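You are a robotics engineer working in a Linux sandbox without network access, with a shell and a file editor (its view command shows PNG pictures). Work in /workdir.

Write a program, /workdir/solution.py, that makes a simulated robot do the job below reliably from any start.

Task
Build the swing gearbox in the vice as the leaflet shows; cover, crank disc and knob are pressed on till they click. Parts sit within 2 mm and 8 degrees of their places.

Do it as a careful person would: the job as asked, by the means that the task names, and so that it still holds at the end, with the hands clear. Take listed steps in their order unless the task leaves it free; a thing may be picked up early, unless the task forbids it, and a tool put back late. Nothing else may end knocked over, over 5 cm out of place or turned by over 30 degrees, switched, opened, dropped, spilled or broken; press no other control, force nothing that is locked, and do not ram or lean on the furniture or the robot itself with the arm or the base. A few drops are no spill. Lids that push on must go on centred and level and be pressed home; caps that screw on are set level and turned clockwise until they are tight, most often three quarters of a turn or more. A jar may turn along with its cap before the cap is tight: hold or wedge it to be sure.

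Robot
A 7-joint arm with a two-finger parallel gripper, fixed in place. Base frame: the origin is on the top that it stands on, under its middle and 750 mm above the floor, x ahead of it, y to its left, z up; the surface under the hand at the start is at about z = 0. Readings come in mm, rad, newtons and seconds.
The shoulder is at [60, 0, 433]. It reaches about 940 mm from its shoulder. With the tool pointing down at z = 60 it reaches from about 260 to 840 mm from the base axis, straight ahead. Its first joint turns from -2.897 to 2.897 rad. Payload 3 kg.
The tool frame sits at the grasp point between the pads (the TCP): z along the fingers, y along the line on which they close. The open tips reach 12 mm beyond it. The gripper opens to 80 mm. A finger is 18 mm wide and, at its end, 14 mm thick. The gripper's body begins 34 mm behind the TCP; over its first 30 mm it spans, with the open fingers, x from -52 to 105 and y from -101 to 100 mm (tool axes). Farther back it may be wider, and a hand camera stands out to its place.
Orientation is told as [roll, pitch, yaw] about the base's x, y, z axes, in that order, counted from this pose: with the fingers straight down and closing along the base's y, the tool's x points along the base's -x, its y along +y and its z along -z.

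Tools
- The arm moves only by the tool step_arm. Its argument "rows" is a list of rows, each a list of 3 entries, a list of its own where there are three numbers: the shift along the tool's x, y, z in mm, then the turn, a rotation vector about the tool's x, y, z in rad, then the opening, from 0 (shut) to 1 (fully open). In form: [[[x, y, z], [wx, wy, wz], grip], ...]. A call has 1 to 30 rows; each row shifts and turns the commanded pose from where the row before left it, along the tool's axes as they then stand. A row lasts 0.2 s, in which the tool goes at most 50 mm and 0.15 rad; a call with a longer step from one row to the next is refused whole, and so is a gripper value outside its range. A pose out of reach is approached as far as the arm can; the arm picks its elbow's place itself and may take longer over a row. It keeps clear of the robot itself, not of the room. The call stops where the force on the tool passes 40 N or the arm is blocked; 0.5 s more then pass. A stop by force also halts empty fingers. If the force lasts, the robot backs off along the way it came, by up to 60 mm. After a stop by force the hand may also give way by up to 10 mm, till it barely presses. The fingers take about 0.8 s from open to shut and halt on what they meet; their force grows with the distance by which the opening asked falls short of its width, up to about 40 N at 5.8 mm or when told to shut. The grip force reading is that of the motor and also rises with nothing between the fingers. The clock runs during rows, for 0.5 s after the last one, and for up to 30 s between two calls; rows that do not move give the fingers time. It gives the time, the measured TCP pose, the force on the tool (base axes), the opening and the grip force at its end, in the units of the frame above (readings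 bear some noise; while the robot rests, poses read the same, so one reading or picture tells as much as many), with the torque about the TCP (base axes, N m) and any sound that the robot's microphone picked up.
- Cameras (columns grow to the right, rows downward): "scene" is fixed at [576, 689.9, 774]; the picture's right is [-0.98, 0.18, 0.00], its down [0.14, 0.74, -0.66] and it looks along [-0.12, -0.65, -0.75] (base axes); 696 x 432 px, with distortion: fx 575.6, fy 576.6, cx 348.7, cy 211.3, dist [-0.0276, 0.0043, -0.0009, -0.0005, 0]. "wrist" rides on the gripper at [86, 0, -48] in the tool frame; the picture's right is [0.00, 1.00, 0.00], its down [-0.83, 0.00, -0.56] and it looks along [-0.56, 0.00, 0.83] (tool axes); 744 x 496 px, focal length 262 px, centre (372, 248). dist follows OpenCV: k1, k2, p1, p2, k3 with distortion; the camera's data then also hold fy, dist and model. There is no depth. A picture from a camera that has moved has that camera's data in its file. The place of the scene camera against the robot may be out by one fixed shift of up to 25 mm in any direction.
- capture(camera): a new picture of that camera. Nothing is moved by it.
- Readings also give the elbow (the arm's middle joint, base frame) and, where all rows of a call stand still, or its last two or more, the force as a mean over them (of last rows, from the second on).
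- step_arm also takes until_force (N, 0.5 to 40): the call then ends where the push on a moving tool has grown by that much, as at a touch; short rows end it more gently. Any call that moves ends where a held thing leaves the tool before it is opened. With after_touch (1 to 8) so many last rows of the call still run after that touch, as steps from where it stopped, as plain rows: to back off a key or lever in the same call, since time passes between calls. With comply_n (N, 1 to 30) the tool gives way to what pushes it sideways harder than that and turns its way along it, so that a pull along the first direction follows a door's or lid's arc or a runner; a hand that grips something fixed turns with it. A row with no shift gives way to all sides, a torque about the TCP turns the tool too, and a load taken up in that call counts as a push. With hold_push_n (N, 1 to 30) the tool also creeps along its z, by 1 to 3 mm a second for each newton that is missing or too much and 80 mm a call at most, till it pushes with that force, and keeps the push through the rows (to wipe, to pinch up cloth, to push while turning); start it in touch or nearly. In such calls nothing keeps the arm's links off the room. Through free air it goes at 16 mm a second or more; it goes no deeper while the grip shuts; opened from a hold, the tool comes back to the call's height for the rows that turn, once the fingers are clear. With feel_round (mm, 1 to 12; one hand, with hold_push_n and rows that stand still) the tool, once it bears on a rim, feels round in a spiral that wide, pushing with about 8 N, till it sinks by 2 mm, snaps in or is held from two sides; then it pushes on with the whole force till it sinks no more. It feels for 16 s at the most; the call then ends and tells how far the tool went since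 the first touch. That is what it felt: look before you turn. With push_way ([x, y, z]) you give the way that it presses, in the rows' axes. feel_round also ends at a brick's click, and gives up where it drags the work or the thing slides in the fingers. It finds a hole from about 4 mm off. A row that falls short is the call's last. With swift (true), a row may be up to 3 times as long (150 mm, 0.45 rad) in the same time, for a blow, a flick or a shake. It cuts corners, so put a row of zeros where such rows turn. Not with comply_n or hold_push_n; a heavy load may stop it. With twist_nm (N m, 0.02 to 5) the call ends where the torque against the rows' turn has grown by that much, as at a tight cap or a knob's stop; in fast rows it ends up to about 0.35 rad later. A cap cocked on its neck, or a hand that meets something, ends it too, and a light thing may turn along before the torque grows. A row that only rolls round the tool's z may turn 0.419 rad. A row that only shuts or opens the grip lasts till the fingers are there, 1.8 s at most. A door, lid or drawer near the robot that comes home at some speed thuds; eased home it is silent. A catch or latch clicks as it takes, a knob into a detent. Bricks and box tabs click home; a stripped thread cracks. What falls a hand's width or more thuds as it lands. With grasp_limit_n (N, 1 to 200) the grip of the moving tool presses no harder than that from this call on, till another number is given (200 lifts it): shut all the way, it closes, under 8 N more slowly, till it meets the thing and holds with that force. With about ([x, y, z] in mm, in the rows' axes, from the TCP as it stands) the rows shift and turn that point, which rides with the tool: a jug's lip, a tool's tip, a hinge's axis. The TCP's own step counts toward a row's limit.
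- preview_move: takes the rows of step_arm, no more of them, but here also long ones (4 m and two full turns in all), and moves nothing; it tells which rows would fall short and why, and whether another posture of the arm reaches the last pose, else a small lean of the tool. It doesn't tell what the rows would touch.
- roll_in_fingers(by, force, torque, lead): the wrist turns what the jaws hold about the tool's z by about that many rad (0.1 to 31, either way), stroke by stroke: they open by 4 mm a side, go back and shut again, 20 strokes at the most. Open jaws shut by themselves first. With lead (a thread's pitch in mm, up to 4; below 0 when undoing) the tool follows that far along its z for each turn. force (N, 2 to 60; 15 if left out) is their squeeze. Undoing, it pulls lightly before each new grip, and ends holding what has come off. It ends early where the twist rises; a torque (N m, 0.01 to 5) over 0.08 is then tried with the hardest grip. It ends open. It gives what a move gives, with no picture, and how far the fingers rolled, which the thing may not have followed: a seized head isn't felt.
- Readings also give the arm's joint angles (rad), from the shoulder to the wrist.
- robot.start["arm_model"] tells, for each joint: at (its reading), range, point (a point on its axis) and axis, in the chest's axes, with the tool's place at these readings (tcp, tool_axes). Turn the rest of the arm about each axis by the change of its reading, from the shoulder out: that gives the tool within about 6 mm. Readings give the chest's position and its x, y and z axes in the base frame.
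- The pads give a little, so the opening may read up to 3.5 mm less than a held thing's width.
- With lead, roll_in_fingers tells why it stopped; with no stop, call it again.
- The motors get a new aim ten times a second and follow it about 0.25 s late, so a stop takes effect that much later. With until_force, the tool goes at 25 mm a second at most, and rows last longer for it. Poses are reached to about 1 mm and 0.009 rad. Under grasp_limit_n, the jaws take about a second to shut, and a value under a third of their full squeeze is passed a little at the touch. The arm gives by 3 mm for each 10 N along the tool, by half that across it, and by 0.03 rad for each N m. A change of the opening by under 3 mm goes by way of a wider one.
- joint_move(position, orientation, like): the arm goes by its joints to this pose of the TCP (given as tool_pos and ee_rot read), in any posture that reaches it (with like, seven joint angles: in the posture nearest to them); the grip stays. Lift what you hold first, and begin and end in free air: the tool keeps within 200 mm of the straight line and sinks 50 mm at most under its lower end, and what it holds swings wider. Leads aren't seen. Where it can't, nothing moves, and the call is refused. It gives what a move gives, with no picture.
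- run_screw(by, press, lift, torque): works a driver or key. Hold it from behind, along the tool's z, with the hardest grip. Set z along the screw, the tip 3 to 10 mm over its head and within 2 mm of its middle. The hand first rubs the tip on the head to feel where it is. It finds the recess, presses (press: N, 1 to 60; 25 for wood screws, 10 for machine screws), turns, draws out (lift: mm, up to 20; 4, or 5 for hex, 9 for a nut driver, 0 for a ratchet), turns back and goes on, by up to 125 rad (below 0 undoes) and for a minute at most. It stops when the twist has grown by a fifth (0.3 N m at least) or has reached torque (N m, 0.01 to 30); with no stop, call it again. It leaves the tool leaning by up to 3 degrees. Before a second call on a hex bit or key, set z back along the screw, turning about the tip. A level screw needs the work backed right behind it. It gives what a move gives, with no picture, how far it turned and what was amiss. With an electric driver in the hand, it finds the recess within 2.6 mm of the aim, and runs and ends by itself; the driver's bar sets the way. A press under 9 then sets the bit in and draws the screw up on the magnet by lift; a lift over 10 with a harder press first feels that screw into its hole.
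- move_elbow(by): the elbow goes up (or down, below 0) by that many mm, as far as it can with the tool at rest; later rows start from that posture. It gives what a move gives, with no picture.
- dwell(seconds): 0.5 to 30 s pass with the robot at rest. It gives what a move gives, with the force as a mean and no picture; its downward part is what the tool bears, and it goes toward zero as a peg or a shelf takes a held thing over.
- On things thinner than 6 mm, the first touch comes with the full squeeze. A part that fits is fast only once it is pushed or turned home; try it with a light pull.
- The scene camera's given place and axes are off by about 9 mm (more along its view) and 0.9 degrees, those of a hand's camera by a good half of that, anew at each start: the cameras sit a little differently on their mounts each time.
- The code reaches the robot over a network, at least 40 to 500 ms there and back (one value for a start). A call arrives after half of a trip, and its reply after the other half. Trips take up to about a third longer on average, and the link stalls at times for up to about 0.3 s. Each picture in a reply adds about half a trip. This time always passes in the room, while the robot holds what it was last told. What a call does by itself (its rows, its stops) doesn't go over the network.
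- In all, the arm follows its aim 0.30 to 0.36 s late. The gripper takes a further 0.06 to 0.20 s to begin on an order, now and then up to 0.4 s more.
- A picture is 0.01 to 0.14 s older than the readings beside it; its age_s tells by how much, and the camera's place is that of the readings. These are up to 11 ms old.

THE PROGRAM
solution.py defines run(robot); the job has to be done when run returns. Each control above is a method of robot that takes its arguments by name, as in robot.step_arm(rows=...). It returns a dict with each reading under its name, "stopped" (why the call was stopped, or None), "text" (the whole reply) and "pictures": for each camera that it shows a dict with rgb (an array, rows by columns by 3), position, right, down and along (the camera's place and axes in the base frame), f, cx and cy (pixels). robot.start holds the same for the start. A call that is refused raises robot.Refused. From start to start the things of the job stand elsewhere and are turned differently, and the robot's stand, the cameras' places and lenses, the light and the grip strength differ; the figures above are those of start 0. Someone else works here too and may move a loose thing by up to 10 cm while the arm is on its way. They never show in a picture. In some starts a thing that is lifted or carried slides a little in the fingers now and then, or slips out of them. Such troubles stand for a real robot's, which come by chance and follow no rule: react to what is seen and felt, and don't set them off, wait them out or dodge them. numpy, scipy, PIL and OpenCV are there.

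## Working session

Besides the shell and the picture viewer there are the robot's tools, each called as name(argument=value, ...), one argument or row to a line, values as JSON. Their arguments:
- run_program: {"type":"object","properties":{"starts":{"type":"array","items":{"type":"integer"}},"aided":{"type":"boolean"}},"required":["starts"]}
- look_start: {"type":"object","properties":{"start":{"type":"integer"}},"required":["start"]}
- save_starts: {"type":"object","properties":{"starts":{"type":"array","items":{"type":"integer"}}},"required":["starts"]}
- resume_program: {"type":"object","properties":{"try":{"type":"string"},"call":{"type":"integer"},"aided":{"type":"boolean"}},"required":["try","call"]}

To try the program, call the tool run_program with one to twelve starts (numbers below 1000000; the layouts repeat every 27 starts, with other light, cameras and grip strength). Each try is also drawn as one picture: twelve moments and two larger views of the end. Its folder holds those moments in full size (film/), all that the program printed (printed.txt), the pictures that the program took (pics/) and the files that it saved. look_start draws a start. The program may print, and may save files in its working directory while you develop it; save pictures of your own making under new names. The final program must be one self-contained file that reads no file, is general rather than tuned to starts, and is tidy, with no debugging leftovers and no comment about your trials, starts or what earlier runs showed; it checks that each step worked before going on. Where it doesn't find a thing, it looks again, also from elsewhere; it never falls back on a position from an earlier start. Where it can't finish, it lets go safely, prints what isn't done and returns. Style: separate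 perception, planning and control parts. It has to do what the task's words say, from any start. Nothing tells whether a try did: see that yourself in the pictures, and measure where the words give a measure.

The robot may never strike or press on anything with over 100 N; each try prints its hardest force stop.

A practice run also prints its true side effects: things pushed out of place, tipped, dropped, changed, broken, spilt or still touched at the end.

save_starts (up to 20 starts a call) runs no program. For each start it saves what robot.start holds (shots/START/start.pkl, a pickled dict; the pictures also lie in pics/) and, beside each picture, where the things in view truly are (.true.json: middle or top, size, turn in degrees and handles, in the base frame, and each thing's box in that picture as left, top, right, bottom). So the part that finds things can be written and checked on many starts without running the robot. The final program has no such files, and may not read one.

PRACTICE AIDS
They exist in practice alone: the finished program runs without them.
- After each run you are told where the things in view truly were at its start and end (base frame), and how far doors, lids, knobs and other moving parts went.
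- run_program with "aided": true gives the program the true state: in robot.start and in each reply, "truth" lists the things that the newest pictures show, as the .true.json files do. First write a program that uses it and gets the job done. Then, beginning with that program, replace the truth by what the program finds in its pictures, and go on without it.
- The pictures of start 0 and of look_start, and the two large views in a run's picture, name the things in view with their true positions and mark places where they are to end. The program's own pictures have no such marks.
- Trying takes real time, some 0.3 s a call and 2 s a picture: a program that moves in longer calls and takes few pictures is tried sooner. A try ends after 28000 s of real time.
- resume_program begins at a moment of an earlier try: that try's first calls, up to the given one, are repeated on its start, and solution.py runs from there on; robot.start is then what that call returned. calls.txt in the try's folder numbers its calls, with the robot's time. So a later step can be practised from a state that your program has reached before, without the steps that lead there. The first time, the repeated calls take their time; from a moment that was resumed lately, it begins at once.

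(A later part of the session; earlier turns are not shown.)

```bash
cd /workdir && cat src/20_views.py src/25_parts.py
```

```text
# ======================================================================================
# Perception
# ======================================================================================

@dataclass(frozen=True, eq=False)
class View:
    """A picture, as the logarithm of its colours, with the poses of its camera and the tool."""
    image: np.ndarray
    camera: np.ndarray
    focal: float
    centre: tuple
    tool: np.ndarray
    opening: float

    @classmethod
    def of(cls, picture, tool, opening):
        camera = shift(*picture['position'])
        axes = np.column_stack([picture[axis] for axis in ('right', 'down', 'along')])
        camera[:3, :3] = Rotation.from_matrix(axes).as_matrix()
        image = np.log(np.asarray(picture['rgb'], np.float32) + 10)
        centre = (picture['cx'] - 0.5, picture['cy'] - 0.5)
        return cls(image, camera, picture['f'], centre, tool, opening)

    def corrected(self, mount, cast):
        return replace(self, camera=self.camera @ mount, image=self.image - np.float32(cast))

    @property
    def eye(self):
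        return self.camera[:3, 3]

    @cached_property
    def tones(self):
        """Redness, blueness and brightness of each pixel."""
        red, green, blue = cv2.split(cv2.GaussianBlur(self.image, (0, 0), 0.6))
        return cv2.merge([red - green, blue - green, green])

    @cached_property
    def clear(self):
        """Tells for each pixel whether it is off the picture's border and off the hand."""
        mask = np.pad(np.ones(np.subtract(self.image.shape[:2], 4), np.uint8), 2)
        for stack in hand_sections(self.opening)[:3]:
            for piece in zip(stack, stack[1:]):
                corners = np.vstack(piece)
                fill_hull(mask, self.project(carry(self.tool, corners)), 0)
        return cv2.erode(mask, np.ones((7, 7), np.uint8))

    def project(self, points):
        """The pixels of these points; NaN for those behind the camera."""
        local = (points - self.eye) @ self.camera[:3, :3]
        depth = np.where(local[..., 2:] > 5, local[..., 2:], np.nan)
        return self.focal * local[..., :2] / depth + self.centre

    def rays(self, pixels):
        local = np.column_stack([(pixels - self.centre) / self.focal, np.ones(len(pixels))])
        return local / norm(local, axis=1, keepdims=True) @ self.camera[:3, :3].T


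def sample(image, pixels, method=cv2.INTER_NEAREST):
    """The image's values at a grid of pixels; zero outside it."""
    grid = np.nan_to_num(pixels, nan=-9).clip(-9, 9999).astype(np.float32)
    return cv2.remap(image, grid, None, method)


def fill_hull(image, pixels, value):
    pixels = pixels[~np.isnan(pixels[:, 0])]
    if len(pixels):
        cv2.fillConvexPoly(image, cv2.convexHull(np.int32(16 * pixels)), value, shift=4)


# ---- The large things, from a map of the table ---------------------------------------

class TableMap:
    """The views laid flat on a grid in the xy plane of a frame, where no known body hides it."""
    CELL = 4

    def __init__(self, views, frame, reach, bodies=()):
        self.frame = frame
        self.grid = np.mgrid[-reach[0]:reach[0]:self.CELL, -reach[1]:reach[1]:self.CELL, :1].T[0]
        self.points = carry(frame, self.grid)
        tones, self.seen = [], []
        for view in views:
            pixels = view.project(self.points)
            open_to_view = in_sight(self.points.reshape(-1, 3), view.eye, bodies)
            tones.append(sample(view.tones, pixels))
            self.seen.append(sample(view.clear, pixels) * open_to_view.reshape(pixels.shape[:2]))
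        self.redness, self.blueness, _ = np.moveaxis(tones, -1, 0)

    def share(self, votes):
        """For each cell, the share of the views that see it and vote for it."""
        return np.float32(np.sum(votes * self.seen, 0) / np.maximum(np.sum(self.seen, 0), 1))

    def best_match(self, layer, stencil, yaws):
        """The score and the pose at which a stencil of (xs, ys, weight) rectangles fits best."""
        def match(yaw):
            middle = 260 // self.CELL
            window = np.zeros((2 * middle + 1,) * 2, np.float32)
            for xs, ys, weight in stencil:
                corners = carry(turn(z=yaw), list(itertools.product(xs, ys, [0])))
                fill_hull(window, corners[:, :2] / self.CELL + middle, weight)
            scores = cv2.filter2D(layer, -1, window / np.sum(window > 0))
            _, score, _, (column, row) = cv2.minMaxLoc(scores)
            return score, yaw, row, column

        _, rough, _, _ = max(map(match, yaws))
        score, yaw, row, column = max(map(match, range(rough - 4, rough + 5)))
        return score, self.frame @ shift(*self.grid[row, column]) @ turn(z=yaw)


def find_tray(views):
    """The rough pose of the tray, from its green floor amid the wood; None if it isn't seen."""
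    table = TableMap(views, shift(500, 0, TRAY_FLOOR), (500, 700))
    green = table.share((table.redness < -0.08) & (table.blueness < 0.02))
    stencil = [(*np.outer(TRAY_INSIDE, (-1, 1)), 1)]
    score, pose = table.best_match(green - table.share(table.redness > 0.07), stencil, range(0, 180, 6))

    def likeness(pose):
        """The wheel lies at one end of the tray, and the robot stands before it."""
        at_wheel = norm(table.points - carry(pose, WHEEL.rack), axis=-1) < 55
        return min(table.share(table.redness > 0.5)[at_wheel].sum() / 6, 2) + (inv(pose)[1, 3] < 0)

    if score < 0.3:
        return None
    return max((pose @ shift(z=-TRAY_FLOOR) @ turn(z=flip) for flip in (0, 180)), key=likeness)


def find_obstacles(views, tray):
    """The room, the robot's stand, the leaflet, and other large things on the table."""
    def other_than_wood(table):
        return table.share(table.redness - table.blueness < 0.25)

    known = [Body(ROOM, tray.pose), Body(STAND, np.eye(4))]
    table = TableMap(views, tray.pose @ shift(y=225), (480, 105))
    stencil = [((-210, 210), (4, 16), 1), ((-210, 210), (-16, 0), -1)]
    score, foot = table.best_match(other_than_wood(table), stencil, range(-16, 17, 4))
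    if score < 0.5:
        raise Setback('the leaflet is not seen')
    known.append(Body(LEAFLET, foot @ turn(x=LEAFLET_SLOPE)))

    table = TableMap(views, tray.pose, (560, 300), [tray, *known])
    heaps = cv2.morphologyEx(np.uint8(other_than_wood(table) > 0.9), cv2.MORPH_OPEN, np.ones((8, 8)))
    count, labels = cv2.connectedComponents(heaps)
    for label in range(1, count):
        cells = table.grid[labels == label]
        xs, ys, _ = zip(cells.min(0) - 15, cells.max(0) + 15)
        known.append(Body(Shape([box(xs, ys, (0, HEAP_HEIGHT), None, 30)]), tray.pose))
    return known


# ---- Exact poses, from edges ---------------------------------------------------------

def outline(shape, eye):
    """Points on the edges that a shape shows to an eye in its frame, and the edges' directions."""
    edges = [(mark.rims[0], np.cross((0, 0, 1), mark.rims[2])) for mark in shape.marks]
    for solid in shape.outlined:
        bottom, top, normals = solid.rims
        along = np.cross((0, 0, 1), normals)
        side_shows = np.sum(np.cross(along, top - bottom) * (eye - top), axis=1) > 0
        for rim, face_shows in ((top, eye[2] > top[0, 2]), (bottom, eye[2] < bottom[0, 2])):
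            edges.append((rim[side_shows != face_shows], along[side_shows != face_shows]))
        for i in np.flatnonzero(side_shows != np.roll(side_shows, 1)):
            line = np.linspace(bottom[i], top[i], int(solid.half[2] * 1.3) + 2)[1:-1]
            edges.append((line, np.tile((0, 0, 1.0), (len(line), 1))))
    return [np.vstack(column) for column in zip(*edges)]


@dataclass
class Edges:
    """Points of a body's outline, where a view shows them, and how many were looked for."""
    points: np.ndarray
    pixels: np.ndarray
    normals: np.ndarray
    sought: int

    def misses(self, view, pose):
        return np.sum((view.project(carry(pose, self.points)) - self.pixels) * self.normals, 1)


def match_edges(view, body, scene, reach):
    """Looks across a body's outline, `reach` pixels to each side, for the sharpest change."""
    points, directions = outline(body.shape, carry(inv(body.pose), view.eye))
    placed = carry(body.pose, points)
    pixels = view.project(placed)
    along = view.project(carry(body.pose, points + 0.1 * directions)) - pixels
    shown = (sample(view.clear, pixels[None])[0] > 0) & in_sight(placed, view.eye, [body, *scene])
    points, pixels, along = points[shown], pixels[shown], along[shown]
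    if not shown.any():
        return Edges(points, pixels, along, 0)
    along /= norm(along, axis=1, keepdims=True) + 1e-9
    normals = along[:, ::-1] * (1, -1)
    offsets = np.arange(-reach - 1, reach + 1.01, 0.25)
    across = pixels[:, None] + offsets[:, None] * normals[:, None]
    profiles = np.mean([np.exp(sample(view.image, across + side * along[:, None], cv2.INTER_CUBIC))
                        for side in (-1, 0, 1)], axis=0)
    level = np.median(profiles, axis=(1, 2))[:, None]
    change = norm(profiles[:, 4:] - profiles[:, :-4], axis=2) / level
    before, here, after = change[:, :-2], change[:, 1:-1], change[:, 2:]
    offsets = offsets[3:-3]
    strength = here * (here > before) * (here >= after) * np.exp(-0.5 * (offsets / reach) ** 2)
    strength *= sample(view.clear, across[:, 3:-3])
    summits = offsets + 0.125 * (before - after) / np.minimum(before - 2 * here + after, -1e-6)
    pixels = pixels + summits[np.arange(len(pixels)), strength.argmax(1)][:, None] * normals
    found = strength.max(1) > 0.09
    return Edges(points[found], pixels[found], normals[found], len(points))


def fit_edges(views, bodies, scene, slack, reaches, mount_slack=0.0, axes=np.eye(4)):
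    """Moves the bodies, and perhaps the camera on its mount, until their outlines match.

    A slack tells how far each of the three shifts and turns (in `axes`) may plausibly go.
    Gives the moved bodies, the share of each one's outline that is seen, and the mount's pose.
    """
    slacks = np.array([*[slack] * len(bodies), np.broadcast_to(mount_slack, 6)], float)
    frames = [shift(*(body.middle - axes[:3, 3])) @ axes for body in bodies]
    pairs = list(itertools.product(range(len(bodies)), range(len(views))))

    def state(amounts):
        motions = slacks.copy()
        motions[slacks > 0] *= amounts
        mount = nudged(np.eye(4), np.eye(4), motions[-1])
        return ([body.at(nudged(body.pose, *how)) for body, *how in zip(bodies, frames, motions)],
                [replace(view, camera=view.camera @ mount) if slacks[-1].any() else view
                 for view in views], mount)

    def misses(amounts, edges):
        moved, seen, _ = state(amounts)
        return [each.misses(seen[v], moved[b].pose) for (b, v), each in zip(pairs, edges)]

    amounts = np.zeros(np.count_nonzero(slacks))
    for reach in reaches:
        moved, seen, _ = state(amounts)
        edges = [match_edges(seen[v], moved[b], [*scene, *moved], reach) for b, v in pairs]
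        amounts = least_squares(lambda x: np.concatenate([*misses(x, edges), 0.3 * x]), amounts,
                                loss='cauchy', f_scale=reach / 4, x_scale='jac', max_nfev=12).x
    close = np.reshape([np.sum(abs(miss) < 0.8) for miss in misses(amounts, edges)],
                       (len(bodies), -1))
    sought = np.reshape([each.sought for each in edges], close.shape)
    moved, _, mount = state(amounts)
    return moved, close.sum(1) / np.maximum(sought.sum(1), 10), mount


def calibrate(views, tray_pose):
    """The tray, the vice, and how the wrist camera sits on its mount."""
    mount_slack = (4, 4, 4, 0.6, 0.6, 0.6)
    fixtures = Body(Shape(TRAY.solids + VICE.solids, TRAY.marks + VICE.marks, 0), tray_pose)
    [fixtures], _, rough = fit_edges(views, [fixtures], [], (8, 8, 0, 0, 0, 2),
                                     (16, 10, 6, 4, 3), mount_slack)
    views = [view.corrected(rough, 0) for view in views]
    bodies = [Body(TRAY, fixtures.pose), Body(VICE, fixtures.pose),
              Body(COVER.shape, fixtures.pose @ shift(*COVER.rack))]
    (tray, vice, _), shares, fine = fit_edges(views, bodies, [], (8, 8, 0.5, 0, 0, 2),
                                              (2, 2, 1.5), mount_slack)
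    if min(shares[:2]) < 0.7:
        raise Setback('the edges of the tray and the vice are not seen clearly')
    return tray, vice, rough @ fine


# ---- The parts, from colours ---------------------------------------------------------

PLAUSIBLE = -2.7    # the least credit for a part that is seen where it is expected


def colour_cast(views, tray):
    """What the light and the camera add to the logarithm of red, green and blue."""
    floor = carry(tray.pose, np.mgrid[-200:201:10, -80:81:10, 8:9].T[0])
    tones = np.vstack([sample(view.tones, view.project(floor))[
        sample(view.clear, view.project(floor)) > 0] for view in views])
    redness, blueness, brightness = np.median(tones, axis=0) - FLOOR_TONES
    return np.array([redness, 0, blueness]) + brightness


class Contrast:
    """A view set against the known scene: how well each pixel suits a material instead."""

    def __init__(self, view, scene):
        self.view = view
        height, width = view.clear.shape
        rays = view.rays(np.mgrid[0.5:width:2, 0.5:height:2].T.reshape(-1, 2))
        self.depth, expected = (
            cv2.resize(layer.reshape(height // 2, -1), (width, height), None, 0, 0, cv2.INTER_NEAREST)
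            for layer in render(scene, view.eye, rays))
        size, low = np.float32([0.03, 0.03, 0.15]), np.float32([-0.7, -1.1, 2])
        bins = np.int32((view.tones - low) / size).clip(0, (63, 63, 31))
        bins = np.ravel_multi_index((expected, *cv2.split(bins)), (len(PALETTE), 64, 64, 32))
        # Vivid colours are never usual on plain things, however large they loom.
        vivid = (view.tones[..., 0] > 0.5) | (view.tones[..., 1] < -0.55)
        counted = (view.clear > 0) & (~vivid | np.isin(np.array(PALETTE), VIVID)[expected])
        usual = np.bincount(bins[counted], minlength=len(PALETTE) * 64 * 64 * 32)
        usual = np.float32(usual).reshape(-1, 64, 64, 32)
        for counts in usual[1:]:
            if counts.any():
                counts[:] = gaussian_filter(counts, 0.7) / counts.sum() / size.prod()
        self.usual = usual.ravel()[bins]
        self.valid = view.clear * (expected > 0)

    def gain(self, colour, pixels):
        """The logarithm of the odds that these pixels show a material and not the scene."""
        if colour not in MATERIALS:
            return np.zeros(pixels.shape[:-1])
        shaded, lit = np.float32(MATERIALS[colour])
        tones, span = sample(self.view.tones, pixels), lit[2] - shaded[2]
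        look = shaded + np.clip((tones[..., 2:] - shaded[2]) / span, 0, 1) * (lit - shaded)
        error, variance = (tones - look[..., :3]) ** 2, look[..., 3] ** 2
        misfit = (error[..., 0] + error[..., 1]) / variance + error[..., 2] / 0.2 ** 2
        density = np.exp(-misfit / 2) / (2 * np.pi * variance * (span + 0.5))
        usual = sample(self.usual, pixels)
        mirrored = 0.6 * usual if colour == 'polished' else 0
        return np.log((density + mirrored + 1) / (usual + 1)) * sample(self.valid, pixels)


def likely_spots(part, contrasts, frame, reach, count):
    """The points within `reach` of a frame's origin at which a part most likely has its middle."""
    cell, shape = 3, part.core
    grid = carry(frame, np.mgrid[-reach[0]:reach[0]:cell, -reach[1]:reach[1]:cell, 4:80:8].T)
    scores = np.zeros(grid.shape[:-1])
    for contrast in contrasts:
        height, width = contrast.depth.shape
        gains = np.float32(contrast.gain(shape.solids[0].colour, np.mgrid[:width, :height].T)).clip(-1)
        for score, layer in zip(scores, grid):
            pixels = contrast.view.project(layer)
            in_front = norm(layer - contrast.view.eye, axis=-1) < sample(contrast.depth, pixels)
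            score += gaussian_filter(sample(gains, pixels) * in_front, shape.high[1] / cell / 2)
    spots = []
    for _ in range(count):
        spots.append(grid.reshape(-1, 3)[scores.argmax()])
        scores[norm(grid - spots[-1], axis=-1) < 15 + shape.radius] = -np.inf
    return spots


class Evidence:
    """What the views show round a point, ready to score poses of a shape there."""

    def __init__(self, shape, contrasts, centre, slack=8.0):
        self.shape, self.bundles = shape, []
        reach, spacing = shape.radius + slack, np.sqrt(shape.radius * shape.high[1]) / 8
        disc = np.mgrid[-reach:reach:spacing, -reach:reach:spacing].T.reshape(-1, 2)
        disc = disc[norm(disc, axis=1) <= reach]
        for contrast in contrasts:
            eye = contrast.view.eye
            points = centre + disc @ np.linalg.svd([centre - eye])[2][1:]
            pixels = contrast.view.project(points[None])
            if sample(contrast.valid, pixels).any():
                gains = np.vstack([contrast.gain(colour, pixels) for colour in PALETTE])
                rays = (points - eye) / norm(points - eye, axis=1, keepdims=True)
                self.bundles.append((eye, rays, sample(contrast.depth, pixels) + 1, gains))

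    def gains(self, poses):
        """For each pose, what each line of sight gains if the shape is there."""
        gains = [np.zeros((len(poses), 1))]
        for eye, rays, limit, table in self.bundles:
            depth, colour = self.shape.render(*rays_in(poses, eye, rays))
            gains.append(table[colour, np.arange(len(rays))] * (depth < limit))
        return np.hstack(gains)

    def scores(self, poses):
        """About 1 for the true pose, less for others and for any that sinks into the table."""
        sunk = -np.min(poses[:, 2, :3] @ self.shape.points.T + poses[:, 2, 3:], axis=1)
        return self.gains(poses).sum(1) / (250 * len(self.bundles) + 1) - 0.03 * (sunk - 1).clip(0)

    def climb(self, pose, steps=(4, 2)):
        """The score and the pose at the end of a walk uphill, in steps of these sizes."""
        middle = shift(*self.shape.middle)
        for step in steps:
            sizes = np.diag([step] * 3 + [np.degrees(1.5 * step / self.shape.radius)] * 3)
            moves = np.array([nudged(np.eye(4), middle, m) for m in ([0] * 6, *sizes, *-sizes)])
            for _ in range(8):
                scores = self.scores(pose @ moves)
                pose = pose @ moves[scores.argmax()]
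                if not scores.argmax():
                    break
        return scores.max(), pose


def credit(body, contrasts, share):
    """Above zero if the colours, and this share of its outline, speak for a body being there."""
    gains = Evidence(body.shape, contrasts, body.middle, 0).gains(body.pose[None])
    return gains.sum() / (np.count_nonzero(gains) + 5) + 6 * (share - 0.55)


def refined(part, pose, contrasts, scene, shifts=(2, 2, 2), tilt=0):
    """The credit and the exact pose of a part that is about so much shift and tilt from a pose."""
    slack = (*shifts, tilt, tilt, 10 * part.keyed)
    [body], [share], _ = fit_edges([contrast.view for contrast in contrasts],
                                   [Body(part.shape, pose)], scene, slack, (4, 3, 2, 1.5), axes=pose)
    return credit(body, contrasts, share), body.pose


def is_still_there(body, view, scene):
    """Tells whether one view shows a body where it should be, as far as one view can."""
    shown = sample(view.clear, view.project(body.points[None]))[0] * in_sight(body.points, view.eye, scene)
    if shown.mean() < 0.3:
        return True
    across = np.eye(4)
    across[:3, :3] = Rotation.align_vectors([body.middle - view.eye], [(0, 0, 1)])[0].as_matrix()
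    [found], [share], _ = fit_edges([view], [body], scene, (2, 2, 0, 0, 0, 0), (4, 3, 2), axes=across)
    note('pregrasp', credit(found, [Contrast(view, scene)], share), norm(found.middle - body.middle))
    return (norm(found.middle - body.middle) < 2
            and credit(found, [Contrast(view, scene)], share) > PLAUSIBLE)


def sag_of(body, view, scene, most):
    """How far a held body plainly hangs under the pose that it should have."""
    contrasts, found = [Contrast(view, scene)], []
    for guess in np.arange(0, most - 1, 2):
        lower = body.at(shift(z=-guess) @ body.pose)
        [lower], [share], _ = fit_edges([view], [lower], scene, (0, 0, 2, 0, 0, 0), (3, 2, 1.5))
        sag, belief = (body.pose - lower.pose)[2, 3], credit(lower, contrasts, share)
        found.append((belief, sag) if sag > 1.5 else (belief + 0.8, 0.0))
    if max((b-0.8*(s==0),s) for b,s in found)[1]: note('SAG', np.round(found, 1).tolist())
    return max(found)[1]


def stood_up(part, pose, scene):
    """The pose made level and set on what is under it; None if it is far from that."""
    eye = pose[:3, 3] + (0, 0, 400)
    rim = part.shape.solids[0].rims[0]
    rays = carry(pose, np.vstack([rim, 0.8 * rim, 0.6 * rim, 0.4 * rim])) - eye
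    gaps = pose[2, 3] - (eye[2] + rays[:, 2] * render(scene, eye, rays)[0])
    gap = gaps[abs(gaps).argmin()]
    if tilt_of(pose) > 20 or abs(gap) > 2.5:
        return None
    return shift(*pose[:3, 3]) @ shift(z=-gap) @ turn(z=yaw_of(pose))


def likely_poses(part, contrasts, spots, count=6):
    """Some unlike poses of a part round these spots that suit the colours best."""
    def alike(first, second):
        spin_matters = part.flat_sided or part.keyed and tilt_of(first) < 20
        turned = abs(first - second)[:3, 0 if spin_matters else 2:3].max()
        return turned < 0.4 and abs(first - second).max() < 6

    spins = range(0, 360, 60 if part.keyed else 360)
    turns = [turn(y=tilt) @ turn(z=spin) for tilt in (0, 180) for spin in spins]
    turns += [turn(z=way) @ turn(y=tilt) @ turn(z=spin) for way in range(0, 360, 60)
              for tilt in (45, 90, 135) for spin in spins[::3]]
    guesses, poses = [], []
    for centre in spots:
        evidence = Evidence(part.shape, contrasts, centre, 8 + norm(part.shape.middle - part.core.middle))
        guesses += [evidence.climb(shift(*centre) @ t @ shift(*-part.core.middle)) for t in turns]
    for _, pose in sorted(guesses, key=lambda guess: -guess[0]):
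        if part.reversible and tilt_of(pose) > 90:
            pose = pose @ shift(z=part.shape.high[2]) @ turn(x=180)
        if len(poses) < count and not any(alike(pose, other) for other in poses):
            poses.append(pose)
    return poses


def find_part(part, views, scene, frame, reach, spots=1):
    """The pose of a part within `reach` of a frame's origin; None if the views don't show it."""
    contrasts, fits, options = [Contrast(view, scene) for view in views], [], []
    for guess in likely_poses(part, contrasts, likely_spots(part, contrasts, frame, reach, spots)):
        fits.append(refined(part, guess, contrasts, scene, tilt=8))
        if (level := stood_up(part, fits[-1][1], scene)) is not None:
            if tilt_of(fits[-1][1]) < 3:
                fits.pop()
            fits.append(refined(part, level, contrasts, scene, (2, 2, 0)))
    for belief, pose in fits:
        body = Body(part.shape, pose)
        [score] = Evidence(part.shape, contrasts, body.middle).scores(pose[None])
        overlap = -distance_to(scene, body.points, 20).min()
        note('cand', score, belief, overlap, pose)
        belief += (tilt_of(pose) < 0.1) - 0.5 * max(0, overlap - 1, -overlap - 8)
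        if score > 0.05 and belief > -0.5:
            options.append((4 * score + belief, pose))
    return max(options, key=lambda option: option[0], default=(0, None))[1]
```

```bash
cd /workdir && cat src/27_workplace.py src/30_motion.py src/35_grasps.py
```

```text
# ---- What is known -------------------------------------------------------------------

class Workplace:
    """The fixed things, the camera's calibration, and the parts' poses where they are known."""

    def __init__(self, views):
        rough = find_tray(views)
        if rough is None:
            raise Setback('the tray is not seen')
        self.tray, self.vice, self.mount = calibrate(views, rough)
        self.cast = colour_cast([view.corrected(self.mount, 0) for view in views], self.tray)
        self.obstacles = find_obstacles([self.corrected(view) for view in views], self.tray)
        self.poses = {}             # where the parts that are not fitted were last
        self.doubtful = set()       # those of them that need a closer look
        self.fitted = []

    def corrected(self, view):
        return view.corrected(self.mount, self.cast)

    def scene(self, *without):
        poses = {**self.poses, **{part: self.seat(part) for part in self.fitted}}
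        parts = [Body(part.shape, pose) for part, pose in poses.items() if part not in without]
        return [*parts, self.vice, self.tray, *self.obstacles]

    def seat(self, part):
        return self.vice.pose @ shift(*part.seat)

    def rack(self, part):
        return self.tray.pose @ shift(*part.rack)

    def sees_vice(self, view, hiders=()):
        """Tells whether a view is blue where the vice's base and jaws should be."""
        pixels = np.mgrid[:view.clear.shape[1]:6, :view.clear.shape[0]:6].T
        _, colours = render([*hiders, *self.scene()], view.eye, view.rays(pixels.reshape(-1, 2)))
        expected = (colours == PALETTE.index('blue')) & (sample(view.clear, pixels).ravel() > 0)
        blue = sample(view.tones, pixels)[..., 1].ravel() > VICE_BLUENESS
        note('blue', np.sum(blue & expected) / (expected.sum() + 1), expected.sum())
        return np.sum(blue & expected) >= 0.5 * expected.sum() - 10

    def find_vice(self, views):
        """Looks for the vice all over the tray."""
        table = TableMap(views, self.tray.pose @ shift(z=30), (260, 160))
        stencil = [((-60, 60), (-36, 36), 1), ((-36, 36), (-25, 25), 0)]
        blue = table.share(table.blueness > VICE_BLUENESS)
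        _, pose = table.best_match(blue, stencil, range(-42, 43, 6))
        pose[2, 3] = self.vice.pose[2, 3]
        [rough], _, _ = fit_edges(views, [Body(vice_with(self.fitted), pose)], [],
                                  (8, 8, 0, 0, 0, 4), (8, 5, 3))
        note('rough vice', (inv(self.vice.pose) @ pose)[:2, 3], (inv(self.vice.pose) @ rough.pose)[:2, 3])
        self.follow_vice(views, guesses=[rough.pose])

    def follow_vice(self, views, hiders=(), guesses=()):
        """Follows small shifts of the vice, which stands loose on the tray."""
        shape, fits = vice_with(self.fitted), []
        scene = [body for body in (*hiders, *self.scene(*self.fitted)) if body is not self.vice]
        for pose, x, y in itertools.product((self.vice.pose, *guesses), (0, -3, 3), (0, -3, 3)):
            [found], [share], _ = fit_edges(views, [Body(shape, pose @ shift(x, y))], scene,
                                            (3, 3, 0, 0, 0, 2), (3, 2, 1.5))
            fits.append((share if fits else share + 0.08, self.vice.at(found.pose)))
        share, found = max(fits, key=lambda fit: fit[0])
        moved = norm(found.points - self.vice.points, axis=1).mean()
        note('vice', share, (inv(self.vice.pose) @ found.pose)[:3, 3], moved)
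        if share > 0.55 and moved > 1 / np.sqrt(len(views)):
            self.vice = found

    def is_on_seat(self, part, pose):
        error = inv(self.seat(part)) @ pose
        note('on seat', part.name, error[:3, 3], yaw_of(error) * part.keyed, tilt_of(error))
        return abs(error[:3, 3]).max() < 2 and max(tilt_of(error), part.keyed * abs(yaw_of(error))) < 6

    def sees_seated(self, part, views):
        scene = self.scene(part)
        belief, pose = refined(part, self.seat(part), [Contrast(view, scene) for view in views], scene)
        note('inspect', belief)
        return belief > PLAUSIBLE and self.is_on_seat(part, pose)

    def take_back(self):
        """Counts the last fitted part as not fitted."""
        part = self.fitted.pop()
        self.poses[part] = self.seat(part)
        self.doubtful.add(part)

    def take_stock(self, parts, views):
        """Looks for these parts on their pegs, and for the rest of them all over the table."""
        for part in parts:
            self.poses.pop(part, None)
            self.doubtful.add(part)
        scene = self.scene()
        contrasts = [Contrast(view, scene) for view in views]
        for part in parts:
            belief, pose = refined(part, self.rack(part), contrasts, scene, (2, 2, 0))
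            if belief > 0:
                self.poses[part] = pose
                self.doubtful.discard(part)
        for part in sorted(set(parts) - set(self.poses), key=lambda part: -part.shape.radius):
            pose = find_part(part, views, self.scene(), self.tray.pose, (360, 290), spots=3)
            if pose is not None:
                self.poses[part] = pose


# ======================================================================================
# Planning
# ======================================================================================

class Kinematics:
    """The arm's joints, from the model that the robot gives at the start."""

    def __init__(self, start):
        model = start['arm_model']
        chest = shift(*start['chest position'])
        chest[:3, :3] = np.transpose(start['chest axes'])
        self.home = np.array(model['at'])
        self.low, self.high = np.transpose(model['range'])
        self.points = carry(chest, model['point'])
        self.axes = np.array(model['axis']) @ chest[:3, :3].T
        self.axes /= norm(self.axes, axis=1, keepdims=True)
        self.tool = chest @ shift(*model['tcp'])
        tool_axes = chest[:3, :3] @ np.transpose(model['tool_axes'])
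        self.tool[:3, :3] = Rotation.from_matrix(tool_axes).as_matrix()

    def forward(self, joints):
        """The tool's pose, a point on each joint's axis, and those axes."""
        links = np.tile(np.eye(4), (7, 1, 1))
        links[:, :3, :3] = Rotation.from_rotvec(self.axes * (joints - self.home)[:, None]).as_matrix()
        links[:, :3, 3] = self.points - np.einsum('nij,nj->ni', links[:, :3, :3], self.points)
        links = np.array(list(itertools.accumulate(links, np.matmul)))
        points = np.einsum('nij,nj->ni', links[:, :3, :3], self.points) + links[:, :3, 3]
        return links[-1] @ self.tool, points, np.einsum('nij,nj->ni', links[:, :3, :3], self.axes)

    def solve(self, pose, joints, may_swivel=False):
        """The joints near these that reach the pose; or None."""
        joints, ease = np.array(joints, float), np.array([1, 1, may_swivel, 1, 1, 1, 1])
        for _ in range(30):
            tool, points, axes = self.forward(joints)
            error = np.r_[(pose - tool)[:3, 3] / 1000, tool[:3, :3] @ rotation_between(tool, pose)]
            if abs(error).max() < 1e-4:
                return joints
            jacobian = np.hstack([np.cross(axes, tool[:3, 3] - points) / 1000, axes]).T * ease
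            step = ease * (np.linalg.solve(jacobian @ jacobian.T + 1e-5 * np.eye(6), error) @ jacobian)
            joints += step * min(1, 0.5 / abs(step).max())
        return None

    def follow(self, poses, swivel):
        """The joints along some poses, with the elbow up and swung aside by `swivel`; or None."""
        bearing = np.degrees(np.arctan2(poses[0][1, 3], poses[0][0, 3]))
        middle = np.degrees(self.low[6] + self.high[6]) / 2
        roll = np.radians(bearing - yaw_of(poses[0]))
        joints, postures = [np.radians(bearing) - swivel, 0.5, swivel, 2.1, 0, 0.7, roll], []
        for pose in poses:
            joints = self.solve(pose, joints)
            if joints is None or postures and abs(joints - postures[-1]).max() > 1:
                return None
            if not postures:
                joints[6] = np.radians(middle + wrapped(np.degrees(joints[6]) - middle))
            postures.append(joints)
        return postures

    def spare(self, joints):
        """How far the joint that is nearest to its limit is from it."""
        return min((joints - self.low).min(), (self.high - joints).min())

    def balls(self, joints):
        """Centres and radii of balls that enclose the elbow, the forearm and the wrist."""
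        _, p, a = self.forward(joints)
        balls = [(p[2], 62), (p[3] + 55 * a[3], 72), (p[3] - 55 * a[3], 72), (p[4], 64),
                 (p[6] - 150 * a[6], 58), (p[6] - 75 * a[6], 56)]
        balls += [(p[4] - back * a[4], 62) for back in (180, 240, 300)]
        balls += [(p[4] - back * a[4] + 72 * a[5], 57) for back in (0, 60, 120, 180)]
        return [np.array(column) for column in zip(*balls)]


def skin(stack, spacing):
    """Points all over a stack of four-cornered cross-sections."""
    def between(a, b):
        return np.linspace(a, b, int(np.ceil(norm(b - a, axis=-1).max() / spacing)) + 1)
    face = between(between(*stack[0][:2]), between(*stack[0][:1:-1])).reshape(-1, 3)
    rings = np.vstack([between(a, b)[1:] for a, b in zip(stack, stack[1:])])
    return np.vstack([face] + [between(ring[i - 1], ring[i])[1:] for ring in rings for i in range(4)])


FINGER_SKIN = skin(hand_sections(0)[0], 2.5)
HAND_SKIN = np.vstack([skin(stack, 7) for stack in hand_sections(0)[2:]])
AMPLE = 12.0        # more room than this is never asked for
HUB = (0, -70, 0)   # over this point of the tray the hand is free to turn
EASY = 0.8          # the greatest strain on the arm where there is a choice
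LEAST_SPARE = 0.08  # no joint goes nearer to its limit
CRUISE = 135.0      # a height of the tool at which it clears the gearbox


def hand_room(tool, opening, scene):
    """The room between the hand and the scene; the hand's body is granted 4 mm extra."""
    finger = FINGER_SKIN + (0, opening / 2, 0)
    points = carry(tool, np.vstack([HAND_SKIN, finger, finger * (1, -1, 1)]))
    distances = distance_to(scene, points, AMPLE + 4)
    distances[:len(HAND_SKIN)] -= 4
    return distances.min()


class Router:
    """Finds postures and ways for the arm that keep it off the scene."""

    def __init__(self, kinematics, tray):
        self.kinematics = kinematics
        self.hub = carry(tray.pose, HUB)

    def arm_room(self, joints, scene):
        centres, radii = self.kinematics.balls(joints)
        return (distance_to(scene, centres, 150) - radii).min()

    def posture(self, tools, scene):
        """The least strain with which the arm passes through some poses, and its first joints."""
        least, best = np.inf, None
        for swivel in (0, 0.3, -0.3, 0.6, -0.6, 0.9, -0.9, 1.2, -1.2):
            if abs(swivel) >= least:
                break
            postures = self.kinematics.follow(tools, swivel)
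            if postures is None:
                continue
            room = min(self.arm_room(joints, scene) for joints in postures)
            spare = min(map(self.kinematics.spare, postures))
            strain = abs(swivel) + max(0, 50 - room) / 20 + 5 * max(0, 0.25 - spare)
            if room > AMPLE and spare > LEAST_SPARE and strain < least:
                least, best = strain, postures[0]
        return least, best

    def strain(self, tools, scene):
        return self.posture(tools, scene)[0]

    def keeps_posture(self, joints, pose, scene):
        """Tells whether the arm can go to a pose close by without changing its posture."""
        joints = self.kinematics.solve(pose, joints)
        return (joints is not None and self.kinematics.spare(joints) > LEAST_SPARE
                and self.arm_room(joints, scene) > AMPLE)

    def route(self, joints, goals, opening, load, scene):
        """The stops (pose, joints) on a free way to the first of some poses that follow closely.

        `load` holds points of the held part, in the tool's frame.
        """
        def room(posture):
            tool = self.kinematics.forward(posture)[0]
            carried = distance_to(scene, carry(tool, load), AMPLE).min(initial=AMPLE)
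            return min(hand_room(tool, opening, scene), self.arm_room(posture, scene), carried)

        def fit_for_stop(posture):
            return posture is not None and self.kinematics.spare(posture) > 0 and room(posture) > 9

        def free(first, last):
            needed = 0.8 * min(room(first), room(last)) - 0.3
            postures = np.linspace(first, last, int(abs(last - first).max() / 0.04) + 3)
            return all(room(posture) > min(needed, needed / 0.8) for posture in postures[1:-1])

        def over(place, height, roll):
            """The stop with the fingers straight down at a place and the last joint at `roll`."""
            bearing = np.degrees(np.arctan2(place[1], place[0]))
            pose = shift(*place[:2], height) @ tool_turn(bearing)
            _, posture = self.posture([pose], scene)
            if posture is None:
                return pose, None
            return pose @ turn(z=np.degrees(roll - posture[6])), np.r_[posture[:6], roll]

        def lifted(pose, posture, height):
            higher = shift(z=height - pose[2, 3]) @ pose
            return [(higher, self.kinematics.solve(higher, posture, True))] if height > pose[2, 3] + 3 else []

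        def ways():
            yield []
            for height in (CRUISE - 40, CRUISE, CRUISE + 35, CRUISE + 80):
                up, down = lifted(start, joints, height), lifted(goal, last, height)
                yield up + down
                halfway = (start + goal)[:2, 3] / 2
                yield up + [over(halfway, height, (joints[6] + last[6]) / 2)] + down
                yield up + [over(self.hub, height, posture[6]) for posture in (joints, last)] + down

        start, goal = self.kinematics.forward(joints)[0], goals[0]
        _, last = self.posture(goals, scene)
        for way in ways() if last is not None else ():
            postures = [joints, *(posture for _, posture in way), last]
            if all(map(fit_for_stop, postures[1:-1])) and all(map(free, postures, postures[1:])):
                return [*way, (goal, last)]
        raise Setback('there is no free way for the arm')


CAMERA = shift(86, 0, -49) @ turn(y=-34.2) @ turn(z=90)     # the wrist camera in the tool's frame


def cautious_scene(tray):
    """What may be in the way while only the tray has been seen."""
    leaflets = [Body(LEAFLET, tray.pose @ shift(x, 172) @ turn(x=LEAFLET_SLOPE)) for x in (-120, 120)]
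    return [tray, Body(VICE, tray.pose), Body(ROOM, tray.pose), Body(STAND, np.eye(4)), *leaflets]


def survey_poses(router, tray, scene, spread=0.0):
    """Poses that show the whole workplace, turned in enough ways to calibrate the camera."""
    wishes = ((0, -60, 270, 270, -20), (40, 110, 240, 270, -10), (150, -30, 230, 165, -22),
              (-20, -90, 190, 90, 4), (-150, -30, 230, 15, -22))
    poses = []
    for x, y, z, yaw, pitch in wishes:
        eye = tray.pose @ shift(x * (1 + spread), y * (1 + spread), z)
        options = (eye @ turn(z=swing) @ tool_turn(yaw, pitch) @ shift(*-CAMERA[:3, 3])
                   for swing in (0, 15, -15, 30, -30, 50, -50))
        poses += itertools.islice((pose for pose in options
                                   if hand_room(pose, FULL_OPENING, scene) >= AMPLE
                                   and router.strain([pose], scene) < EASY), 1)
    return sorted(poses, key=lambda pose: router.posture([pose], scene)[1][6])


def viewing_pose(router, target, tool, eyes, scene, hiders):
    """A pose not far from `tool` that shows a point from another side than these eyes; or None."""
    def direction(eye):
        return (eye - target) / norm(eye - target)

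    def cost(pose):
        ray = direction(carry(pose, CAMERA[:3, 3]))
        novelty = min([0.75] + [norm(ray - direction(eye)) for eye in eyes])
        way = norm((pose - tool)[:3, 3]) / 300 + norm(rotation_between(tool, pose)) / 2
        return way + pose[2, 3] / 40 - 8 * novelty

    around = target + cylinder(7, (0, 0), None).rims[0]
    options = [shift(*target[:2], height) @ tool_turn(yaw_of(tool) + swing) @ shift(*offset)
               for height in (100, 125, 150, 180) for swing in range(0, 360, 30)
               for offset in ((15, 0), (-70, 95), (-70, -95), (-50, 45), (-50, -45), (-45, 0))]
    for least_seen, pose in itertools.product((0.6, 0.3, 0), sorted(options, key=cost)):
        right, down, along = carry(inv(pose @ CAMERA), target)
        if (max(abs(right), 1.6 * abs(down)) < along
                and in_sight(around, carry(pose, CAMERA[:3, 3]), hiders).mean() >= least_seen
                and hand_room(pose, FULL_OPENING, scene) >= AMPLE
                and router.strain([pose], scene) < EASY):
            return pose
    return None


# ---- Grasps --------------------------------------------------------------------------

APPROACH = 35.0     # the last stretch to a part is straight
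SHOVE = 25.0        # how far a part is shoved out of a tight spot
LEAST_ROOM = 0.6
PAD_MIDDLE = 3.5


@dataclass(frozen=True, eq=False)
class Grasp:
    """The poses of the tool and of the part as it is taken, and the fingers' openings."""
    tool: np.ndarray
    part_pose: np.ndarray
    width: float
    opening: float
    for_fitting: bool


def way_in(tool):
    """The poses before a grasp, at it, and after it."""
    return [tool @ shift(z=-APPROACH), tool, shift(z=APPROACH) @ tool]


def best_opening(tool, width, scene):
    """The room on the way in and out with the best opening, and that opening."""
    way = [tool, tool @ shift(z=-12), shift(z=15) @ tool, *way_in(tool)[::2]]
    best = (-np.inf, 0.0)
    for gap in np.minimum((2.5, 4, 6), (FULL_OPENING - width) / 2):
        room = AMPLE
        for pose in way:
            room = min(room, hand_room(pose, width + 2 * gap, scene))
            if room < LEAST_ROOM:
                return best
        best = max(best, (min(room, gap) + 0.1 * (room + gap), width + 2 * gap))
    return best


def fitting_pose(part, vice, height, offset=(0, 0)):
    """The pose of a held part over its seat. One that leans comes down from that side."""
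    aside = part.lean / 25 * max(0, height - part.entries[0] - 2)
    x, y = np.add(part.seat[:2], offset)
    return vice.pose @ shift(x - aside, y, height) @ turn(y=-part.lean)


def fitting_grasp(part, pose, vice, router, scene):
    """A grasp from straight above in which an upright part can be fitted; or None."""
    def hold(spin, rise=0.0):
        return shift(z=part.tips + rise + TIP) @ tool_turn(spin)

    if tilt_of(pose) > 1:
        return None
    spins = range(0, 360, 180 if part.flat_sided else 10)
    ends = {spin: [fitting_pose(part, vice, height) @ hold(spin)
                   for height in (part.lowest, part.hover)] for spin in spins}
    rooms = {spin: hand_room(ends[spin][0], part.width - 1, scene) for spin in spins}
    ends = {spin: router.posture(ends[spin], scene) for spin in spins
            if rooms[spin] > min(4.5, max(rooms.values()) - 0.2)}
    for rise in (0.0, 0.9, 1.5):
        options = []
        for spin in ends if part.keyed else spins:
            tool = pose @ hold(spin, rise)
            room, opening = best_opening(tool, part.width, scene)
            strain, joints = router.posture(way_in(tool), scene) if room > 0 else (np.inf, None)
            for end in [spin] if part.keyed else ends:
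                end_strain, end_joints = ends[end]
                if strain + end_strain < np.inf:
                    merit = (room + 0.3 * min(rooms[end], 6) - 3 * (strain + end_strain)
                             - 0.2 * abs(joints[6] - end_joints[6]))
                    part_pose = pose @ turn(z=spin - end)
                    options.append((merit, Grasp(tool, part_pose, part.width, opening, True)))
        if options:
            return max(options, key=lambda option: option[0])[1]
    return None


def pinch(part, hold):
    """The width of a part between the pads in a hold, and the length along which they touch."""
    heights = np.arange(0.25, part.shape.high[2], 0.5)
    x, _, z = carry(inv(hold), heights[:, None] * (0, 0, 1)).T
    inside = 9 - np.max([abs(x), abs(z - PAD_MIDDLE), 0.57 * (abs(x) + z - PAD_MIDDLE)], axis=0)
    widths = np.max([2 * (solid.centre[1] + solid.half[1]) * (abs(heights - solid.centre[2]) < solid.half[2])
                     for solid in part.shape.solids], axis=0)
    width = widths[inside > -2].max(initial=0)
    return width, 0.5 * np.sum((inside > 1.5) & (widths == width))


PITCHES = np.array([tool_turn(0, pitch) for pitch in range(-60, 47, 2)])
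HAND_CORNERS = np.vstack(hand_sections(0)[2:]).reshape(-1, 3)
FINGER_CORNERS = hand_sections(0)[0].reshape(-1, 3)


def setting_down(part, held):
    """The cost and the tool's pose over the table that leave a held part most nearly upright."""
    ups = PITCHES[:, 2, :3]
    touching = np.max(-ups @ carry(held, part.shape.points).T, axis=1)
    heights = np.max([touching, np.max(-ups @ FINGER_CORNERS.T, axis=1) + 1,
                      np.max(-ups @ HAND_CORNERS.T, axis=1) + 9], axis=0)
    rising = ups @ held[:3, 2]
    tilts = np.degrees(np.arccos(np.clip(abs(rising) if part.reversible else rising, -1, 1)))
    costs = tilts + 2 * (heights - touching) ** 2 + 2 * (heights - touching) + 1 + ups[:, 2]
    return costs.min(), shift(z=heights[costs.argmin()]) @ PITCHES[costs.argmin()]


def at_rest(body, floor):
    """The pose of a body once it has tipped onto its nearest end or side, on a floor this high."""
    tilt, hinge = tilt_of(body.pose), np.cross((0, 0, 1), body.pose[:3, 2])
    hinge *= (90 * round(tilt / 90) - tilt) / (norm(hinge) + 1e-9)
    pivot = shift(*min(body.points, key=lambda point: point[2]))
    tipped = body.at(nudged(body.pose, pivot, (0, 0, 0, *hinge)))
    return shift(z=floor - tipped.points[:, 2].min()) @ tipped.pose


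def cheapest_grasp(options, body, router, scene):
    """The best of some (cost, tool's pose, width) that hand and arm have room for; or None."""
    tips = [carry(tool, (FINGER_CORNERS[:12] + (0, width / 2 + 2.5, 0)) * (1, side, 1))
            for _, tool, width in options for side in (1, -1)]
    roomy = distance_to(scene, np.reshape(tips, (-1, 24, 3)), 1).min(1) >= LEAST_ROOM
    best, least = None, np.inf
    for cost, tool, width in sorted(itertools.compress(options, roomy), key=lambda option: option[0]):
        if cost > least - 2:
            break
        room, opening = best_opening(tool, width, [*scene, body])
        if room > 0 and cost + 8 / room < least and router.strain(way_in(tool), scene) < 1.3:
            best, least = Grasp(tool, body.pose, width, opening, False), cost + 8 / room
    return best


def turning_grasp(part, pose, vice, router, scene, level=False):
    """The grasp in which a part can be set down most nearly upright; or None.

    With `level`, the fingers close on a part that lies on its side from the same height.
    """
    if not part.flat_sided:
        axis, tilt = pose[:3, 2], tilt_of(pose)
        towards = np.degrees(np.arctan2(axis[1], axis[0]))
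        spin = 0 if 5 < tilt < 175 else (yaw_of(vice.pose) - towards) * np.sign(axis[2])
        pose = shift(*pose[:3, 3]) @ turn(z=towards) @ turn(y=tilt) @ turn(z=spin)
    spins = [pose @ turn(z=spin) for spin in range(0, 360, 180 if part.flat_sided or level else 15)]
    options = []
    for pitch in range(-180, 180, 4):
        turns = np.array(spins) @ tool_turn(0, pitch)
        frames = np.array(spins)[(turns[:, 2, 2] < -0.45) & (abs(turns[:, 2, 1]) < 0.45)]
        places = itertools.product(np.arange(-6, part.shape.high[2] + 7, 2.5), (0, 2.5, 5, 7))
        for height, aside in places if len(frames) else ():
            hold = shift(-aside * np.sign(pitch), 0, height) @ tool_turn(0, pitch) @ shift(z=-PAD_MIDDLE)
            width, length = pinch(part, hold)
            tools = frames @ hold
            tools = tools[np.min(tools[:, 2, :3] @ HAND_CORNERS.T + tools[:, 2, 3:], axis=1) > 5]
            if len(tools) and length >= min(4, part.shape.high[2] / 3):
                cost = setting_down(part, inv(hold))[0] + 40 / length
                options += [(cost + 4 * tool[2, 2], tool, width) for tool in tools]
    return cheapest_grasp(options, Body(part.shape, pose), router, scene)


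def freeing_grasp(part, pose, router, scene):
    """Any firm grasp, across a part or end on, that gets it out of a tight spot; or None."""
    body, options = Body(part.shape, pose), []
    across = [(pose @ turn(z=spin))[:3, 1] for spin in range(0, 360, 90 if part.flat_sided else 10)]
    closings = [line for line in (pose[:3, 2], -pose[:3, 2], *across) if abs(line[2]) < 0.6]
    for line, pitch, aside in itertools.product(closings, range(-45, 46, 15), range(-6, 7, 3)):
        yaw, slope = np.degrees([np.arctan2(-line[0], line[1]), np.arcsin(line[2])])
        frame = shift(*body.middle) @ turn(z=yaw) @ turn(x=slope) @ tool_turn(0, pitch) @ shift(aside)
        x, y, z = carry(inv(frame), body.points).T
        for bite in (2.2, 4, 6, 8, 11, 14) if abs(x).min() < 7 else ():
            tips = z[abs(x) < 7].min() + bite
            near, firm = (y[(abs(x) < 9 + margin) & (z < tips + margin)] for margin in (1.5, -2))
            if np.ptp(firm) > max(np.ptp(near) - 0.2, 2.5):
                tool = frame @ shift(0, (near.min() + near.max()) / 2, tips - TIP)
                options.append((20 / bite + abs(aside) / 2 + 8 * tool[2, 2], tool, np.ptp(near)))
    return cheapest_grasp(options, body, router, scene)


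def shoving_stroke(part, pose, router, scene):
    """Poses in which the shut fingers come down by a part and shove it into the open; or None."""
    def openness(frame):
        ring = carry(frame, cylinder(20, (3, 18), None, at=(SHOVE, 0)).rims[:2])
        return distance_to(scene, ring + (0, 0, 3), 6).mean()

    body = Body(part.shape, pose)
    foot = shift(*body.middle[:2], body.points[:, 2].min())
    up = shift(z=np.ptp(body.points[:, 2]) + 25)
    fingers = np.vstack([FINGER_SKIN, FINGER_SKIN * (1, -1, 1)])
    for frame in sorted((foot @ turn(z=way) for way in range(0, 360, 10)), key=openness, reverse=True):
        points = carry(inv(frame), body.points)
        trail = [points + (length, 0, 1.5) for length in np.linspace(4, SHOVE, 6)]
        if distance_to(scene, carry(frame, trail), 1).min() < -2.5:
            continue
        for aside, pitch, rise, yaw in itertools.product(
                (0, 5, -5, 10, -10), (0, -20, 20), (1.5, 6.5), (90, 270, 0, 180)):
            tool = shift(y=aside) @ tool_turn(yaw, pitch) @ shift(z=-TIP)
            tool = shift(z=rise - carry(tool, fingers)[:, 2].min()) @ tool
            x, y, z = carry(tool, fingers).T
            low = z < points[:, 2].max() - 1
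            if not (low & (abs(y) < 1.5)).any():
                continue
            start, end = (frame @ shift(points[:, 0].min() - x[low].max() + length) @ tool
                          for length in (-2.5, SHOVE))
            stroke = [up @ start, start, (start + end) / 2, end, up @ end]
            if (all(hand_room(each, 0, scene) > LEAST_ROOM for each in np.roll(stroke, -1, axis=0))
                    and router.strain(stroke, scene) < EASY):
                return stroke
    return None


def free_spot(part, held, tray, router, scene):
    """The tool's pose that sets a held part down before the tray, with room to take it anew."""
    tilt, down = setting_down(part, held)
    holds = [down, shift(z=20) @ PITCHES[0], shift(z=36) @ PITCHES[-1]] if tilt > 45 else [down]
    least, best = np.inf, None
    places = itertools.product((-220, -170, -280), (0, -70, 70, -140, 140, -210, 210))
    for (y, x), yaw in itertools.product(places, range(0, 360, 45)):
        frame = tray.pose @ shift(x, y) @ turn(z=yaw)
        tools = frame @ holds
        if (least > 0.2 and all(norm((body.pose - frame)[:2, 3]) > 65 for body in scene)
                and all(hand_room(shift(z=AMPLE) @ tool, FULL_OPENING, scene) > AMPLE - 2
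                        for tool in tools)
                and (strain := max(router.strain(way_in(tool)[::-1], scene) for tool in tools)) < least):
            least, best = strain, tools[0]
    if best is None:
        raise Setback('there is no free spot on the table')
    note('free spot', least, (inv(tray.pose) @ best)[:2, 3], yaw_of(inv(tray.pose) @ best))
    return best
```

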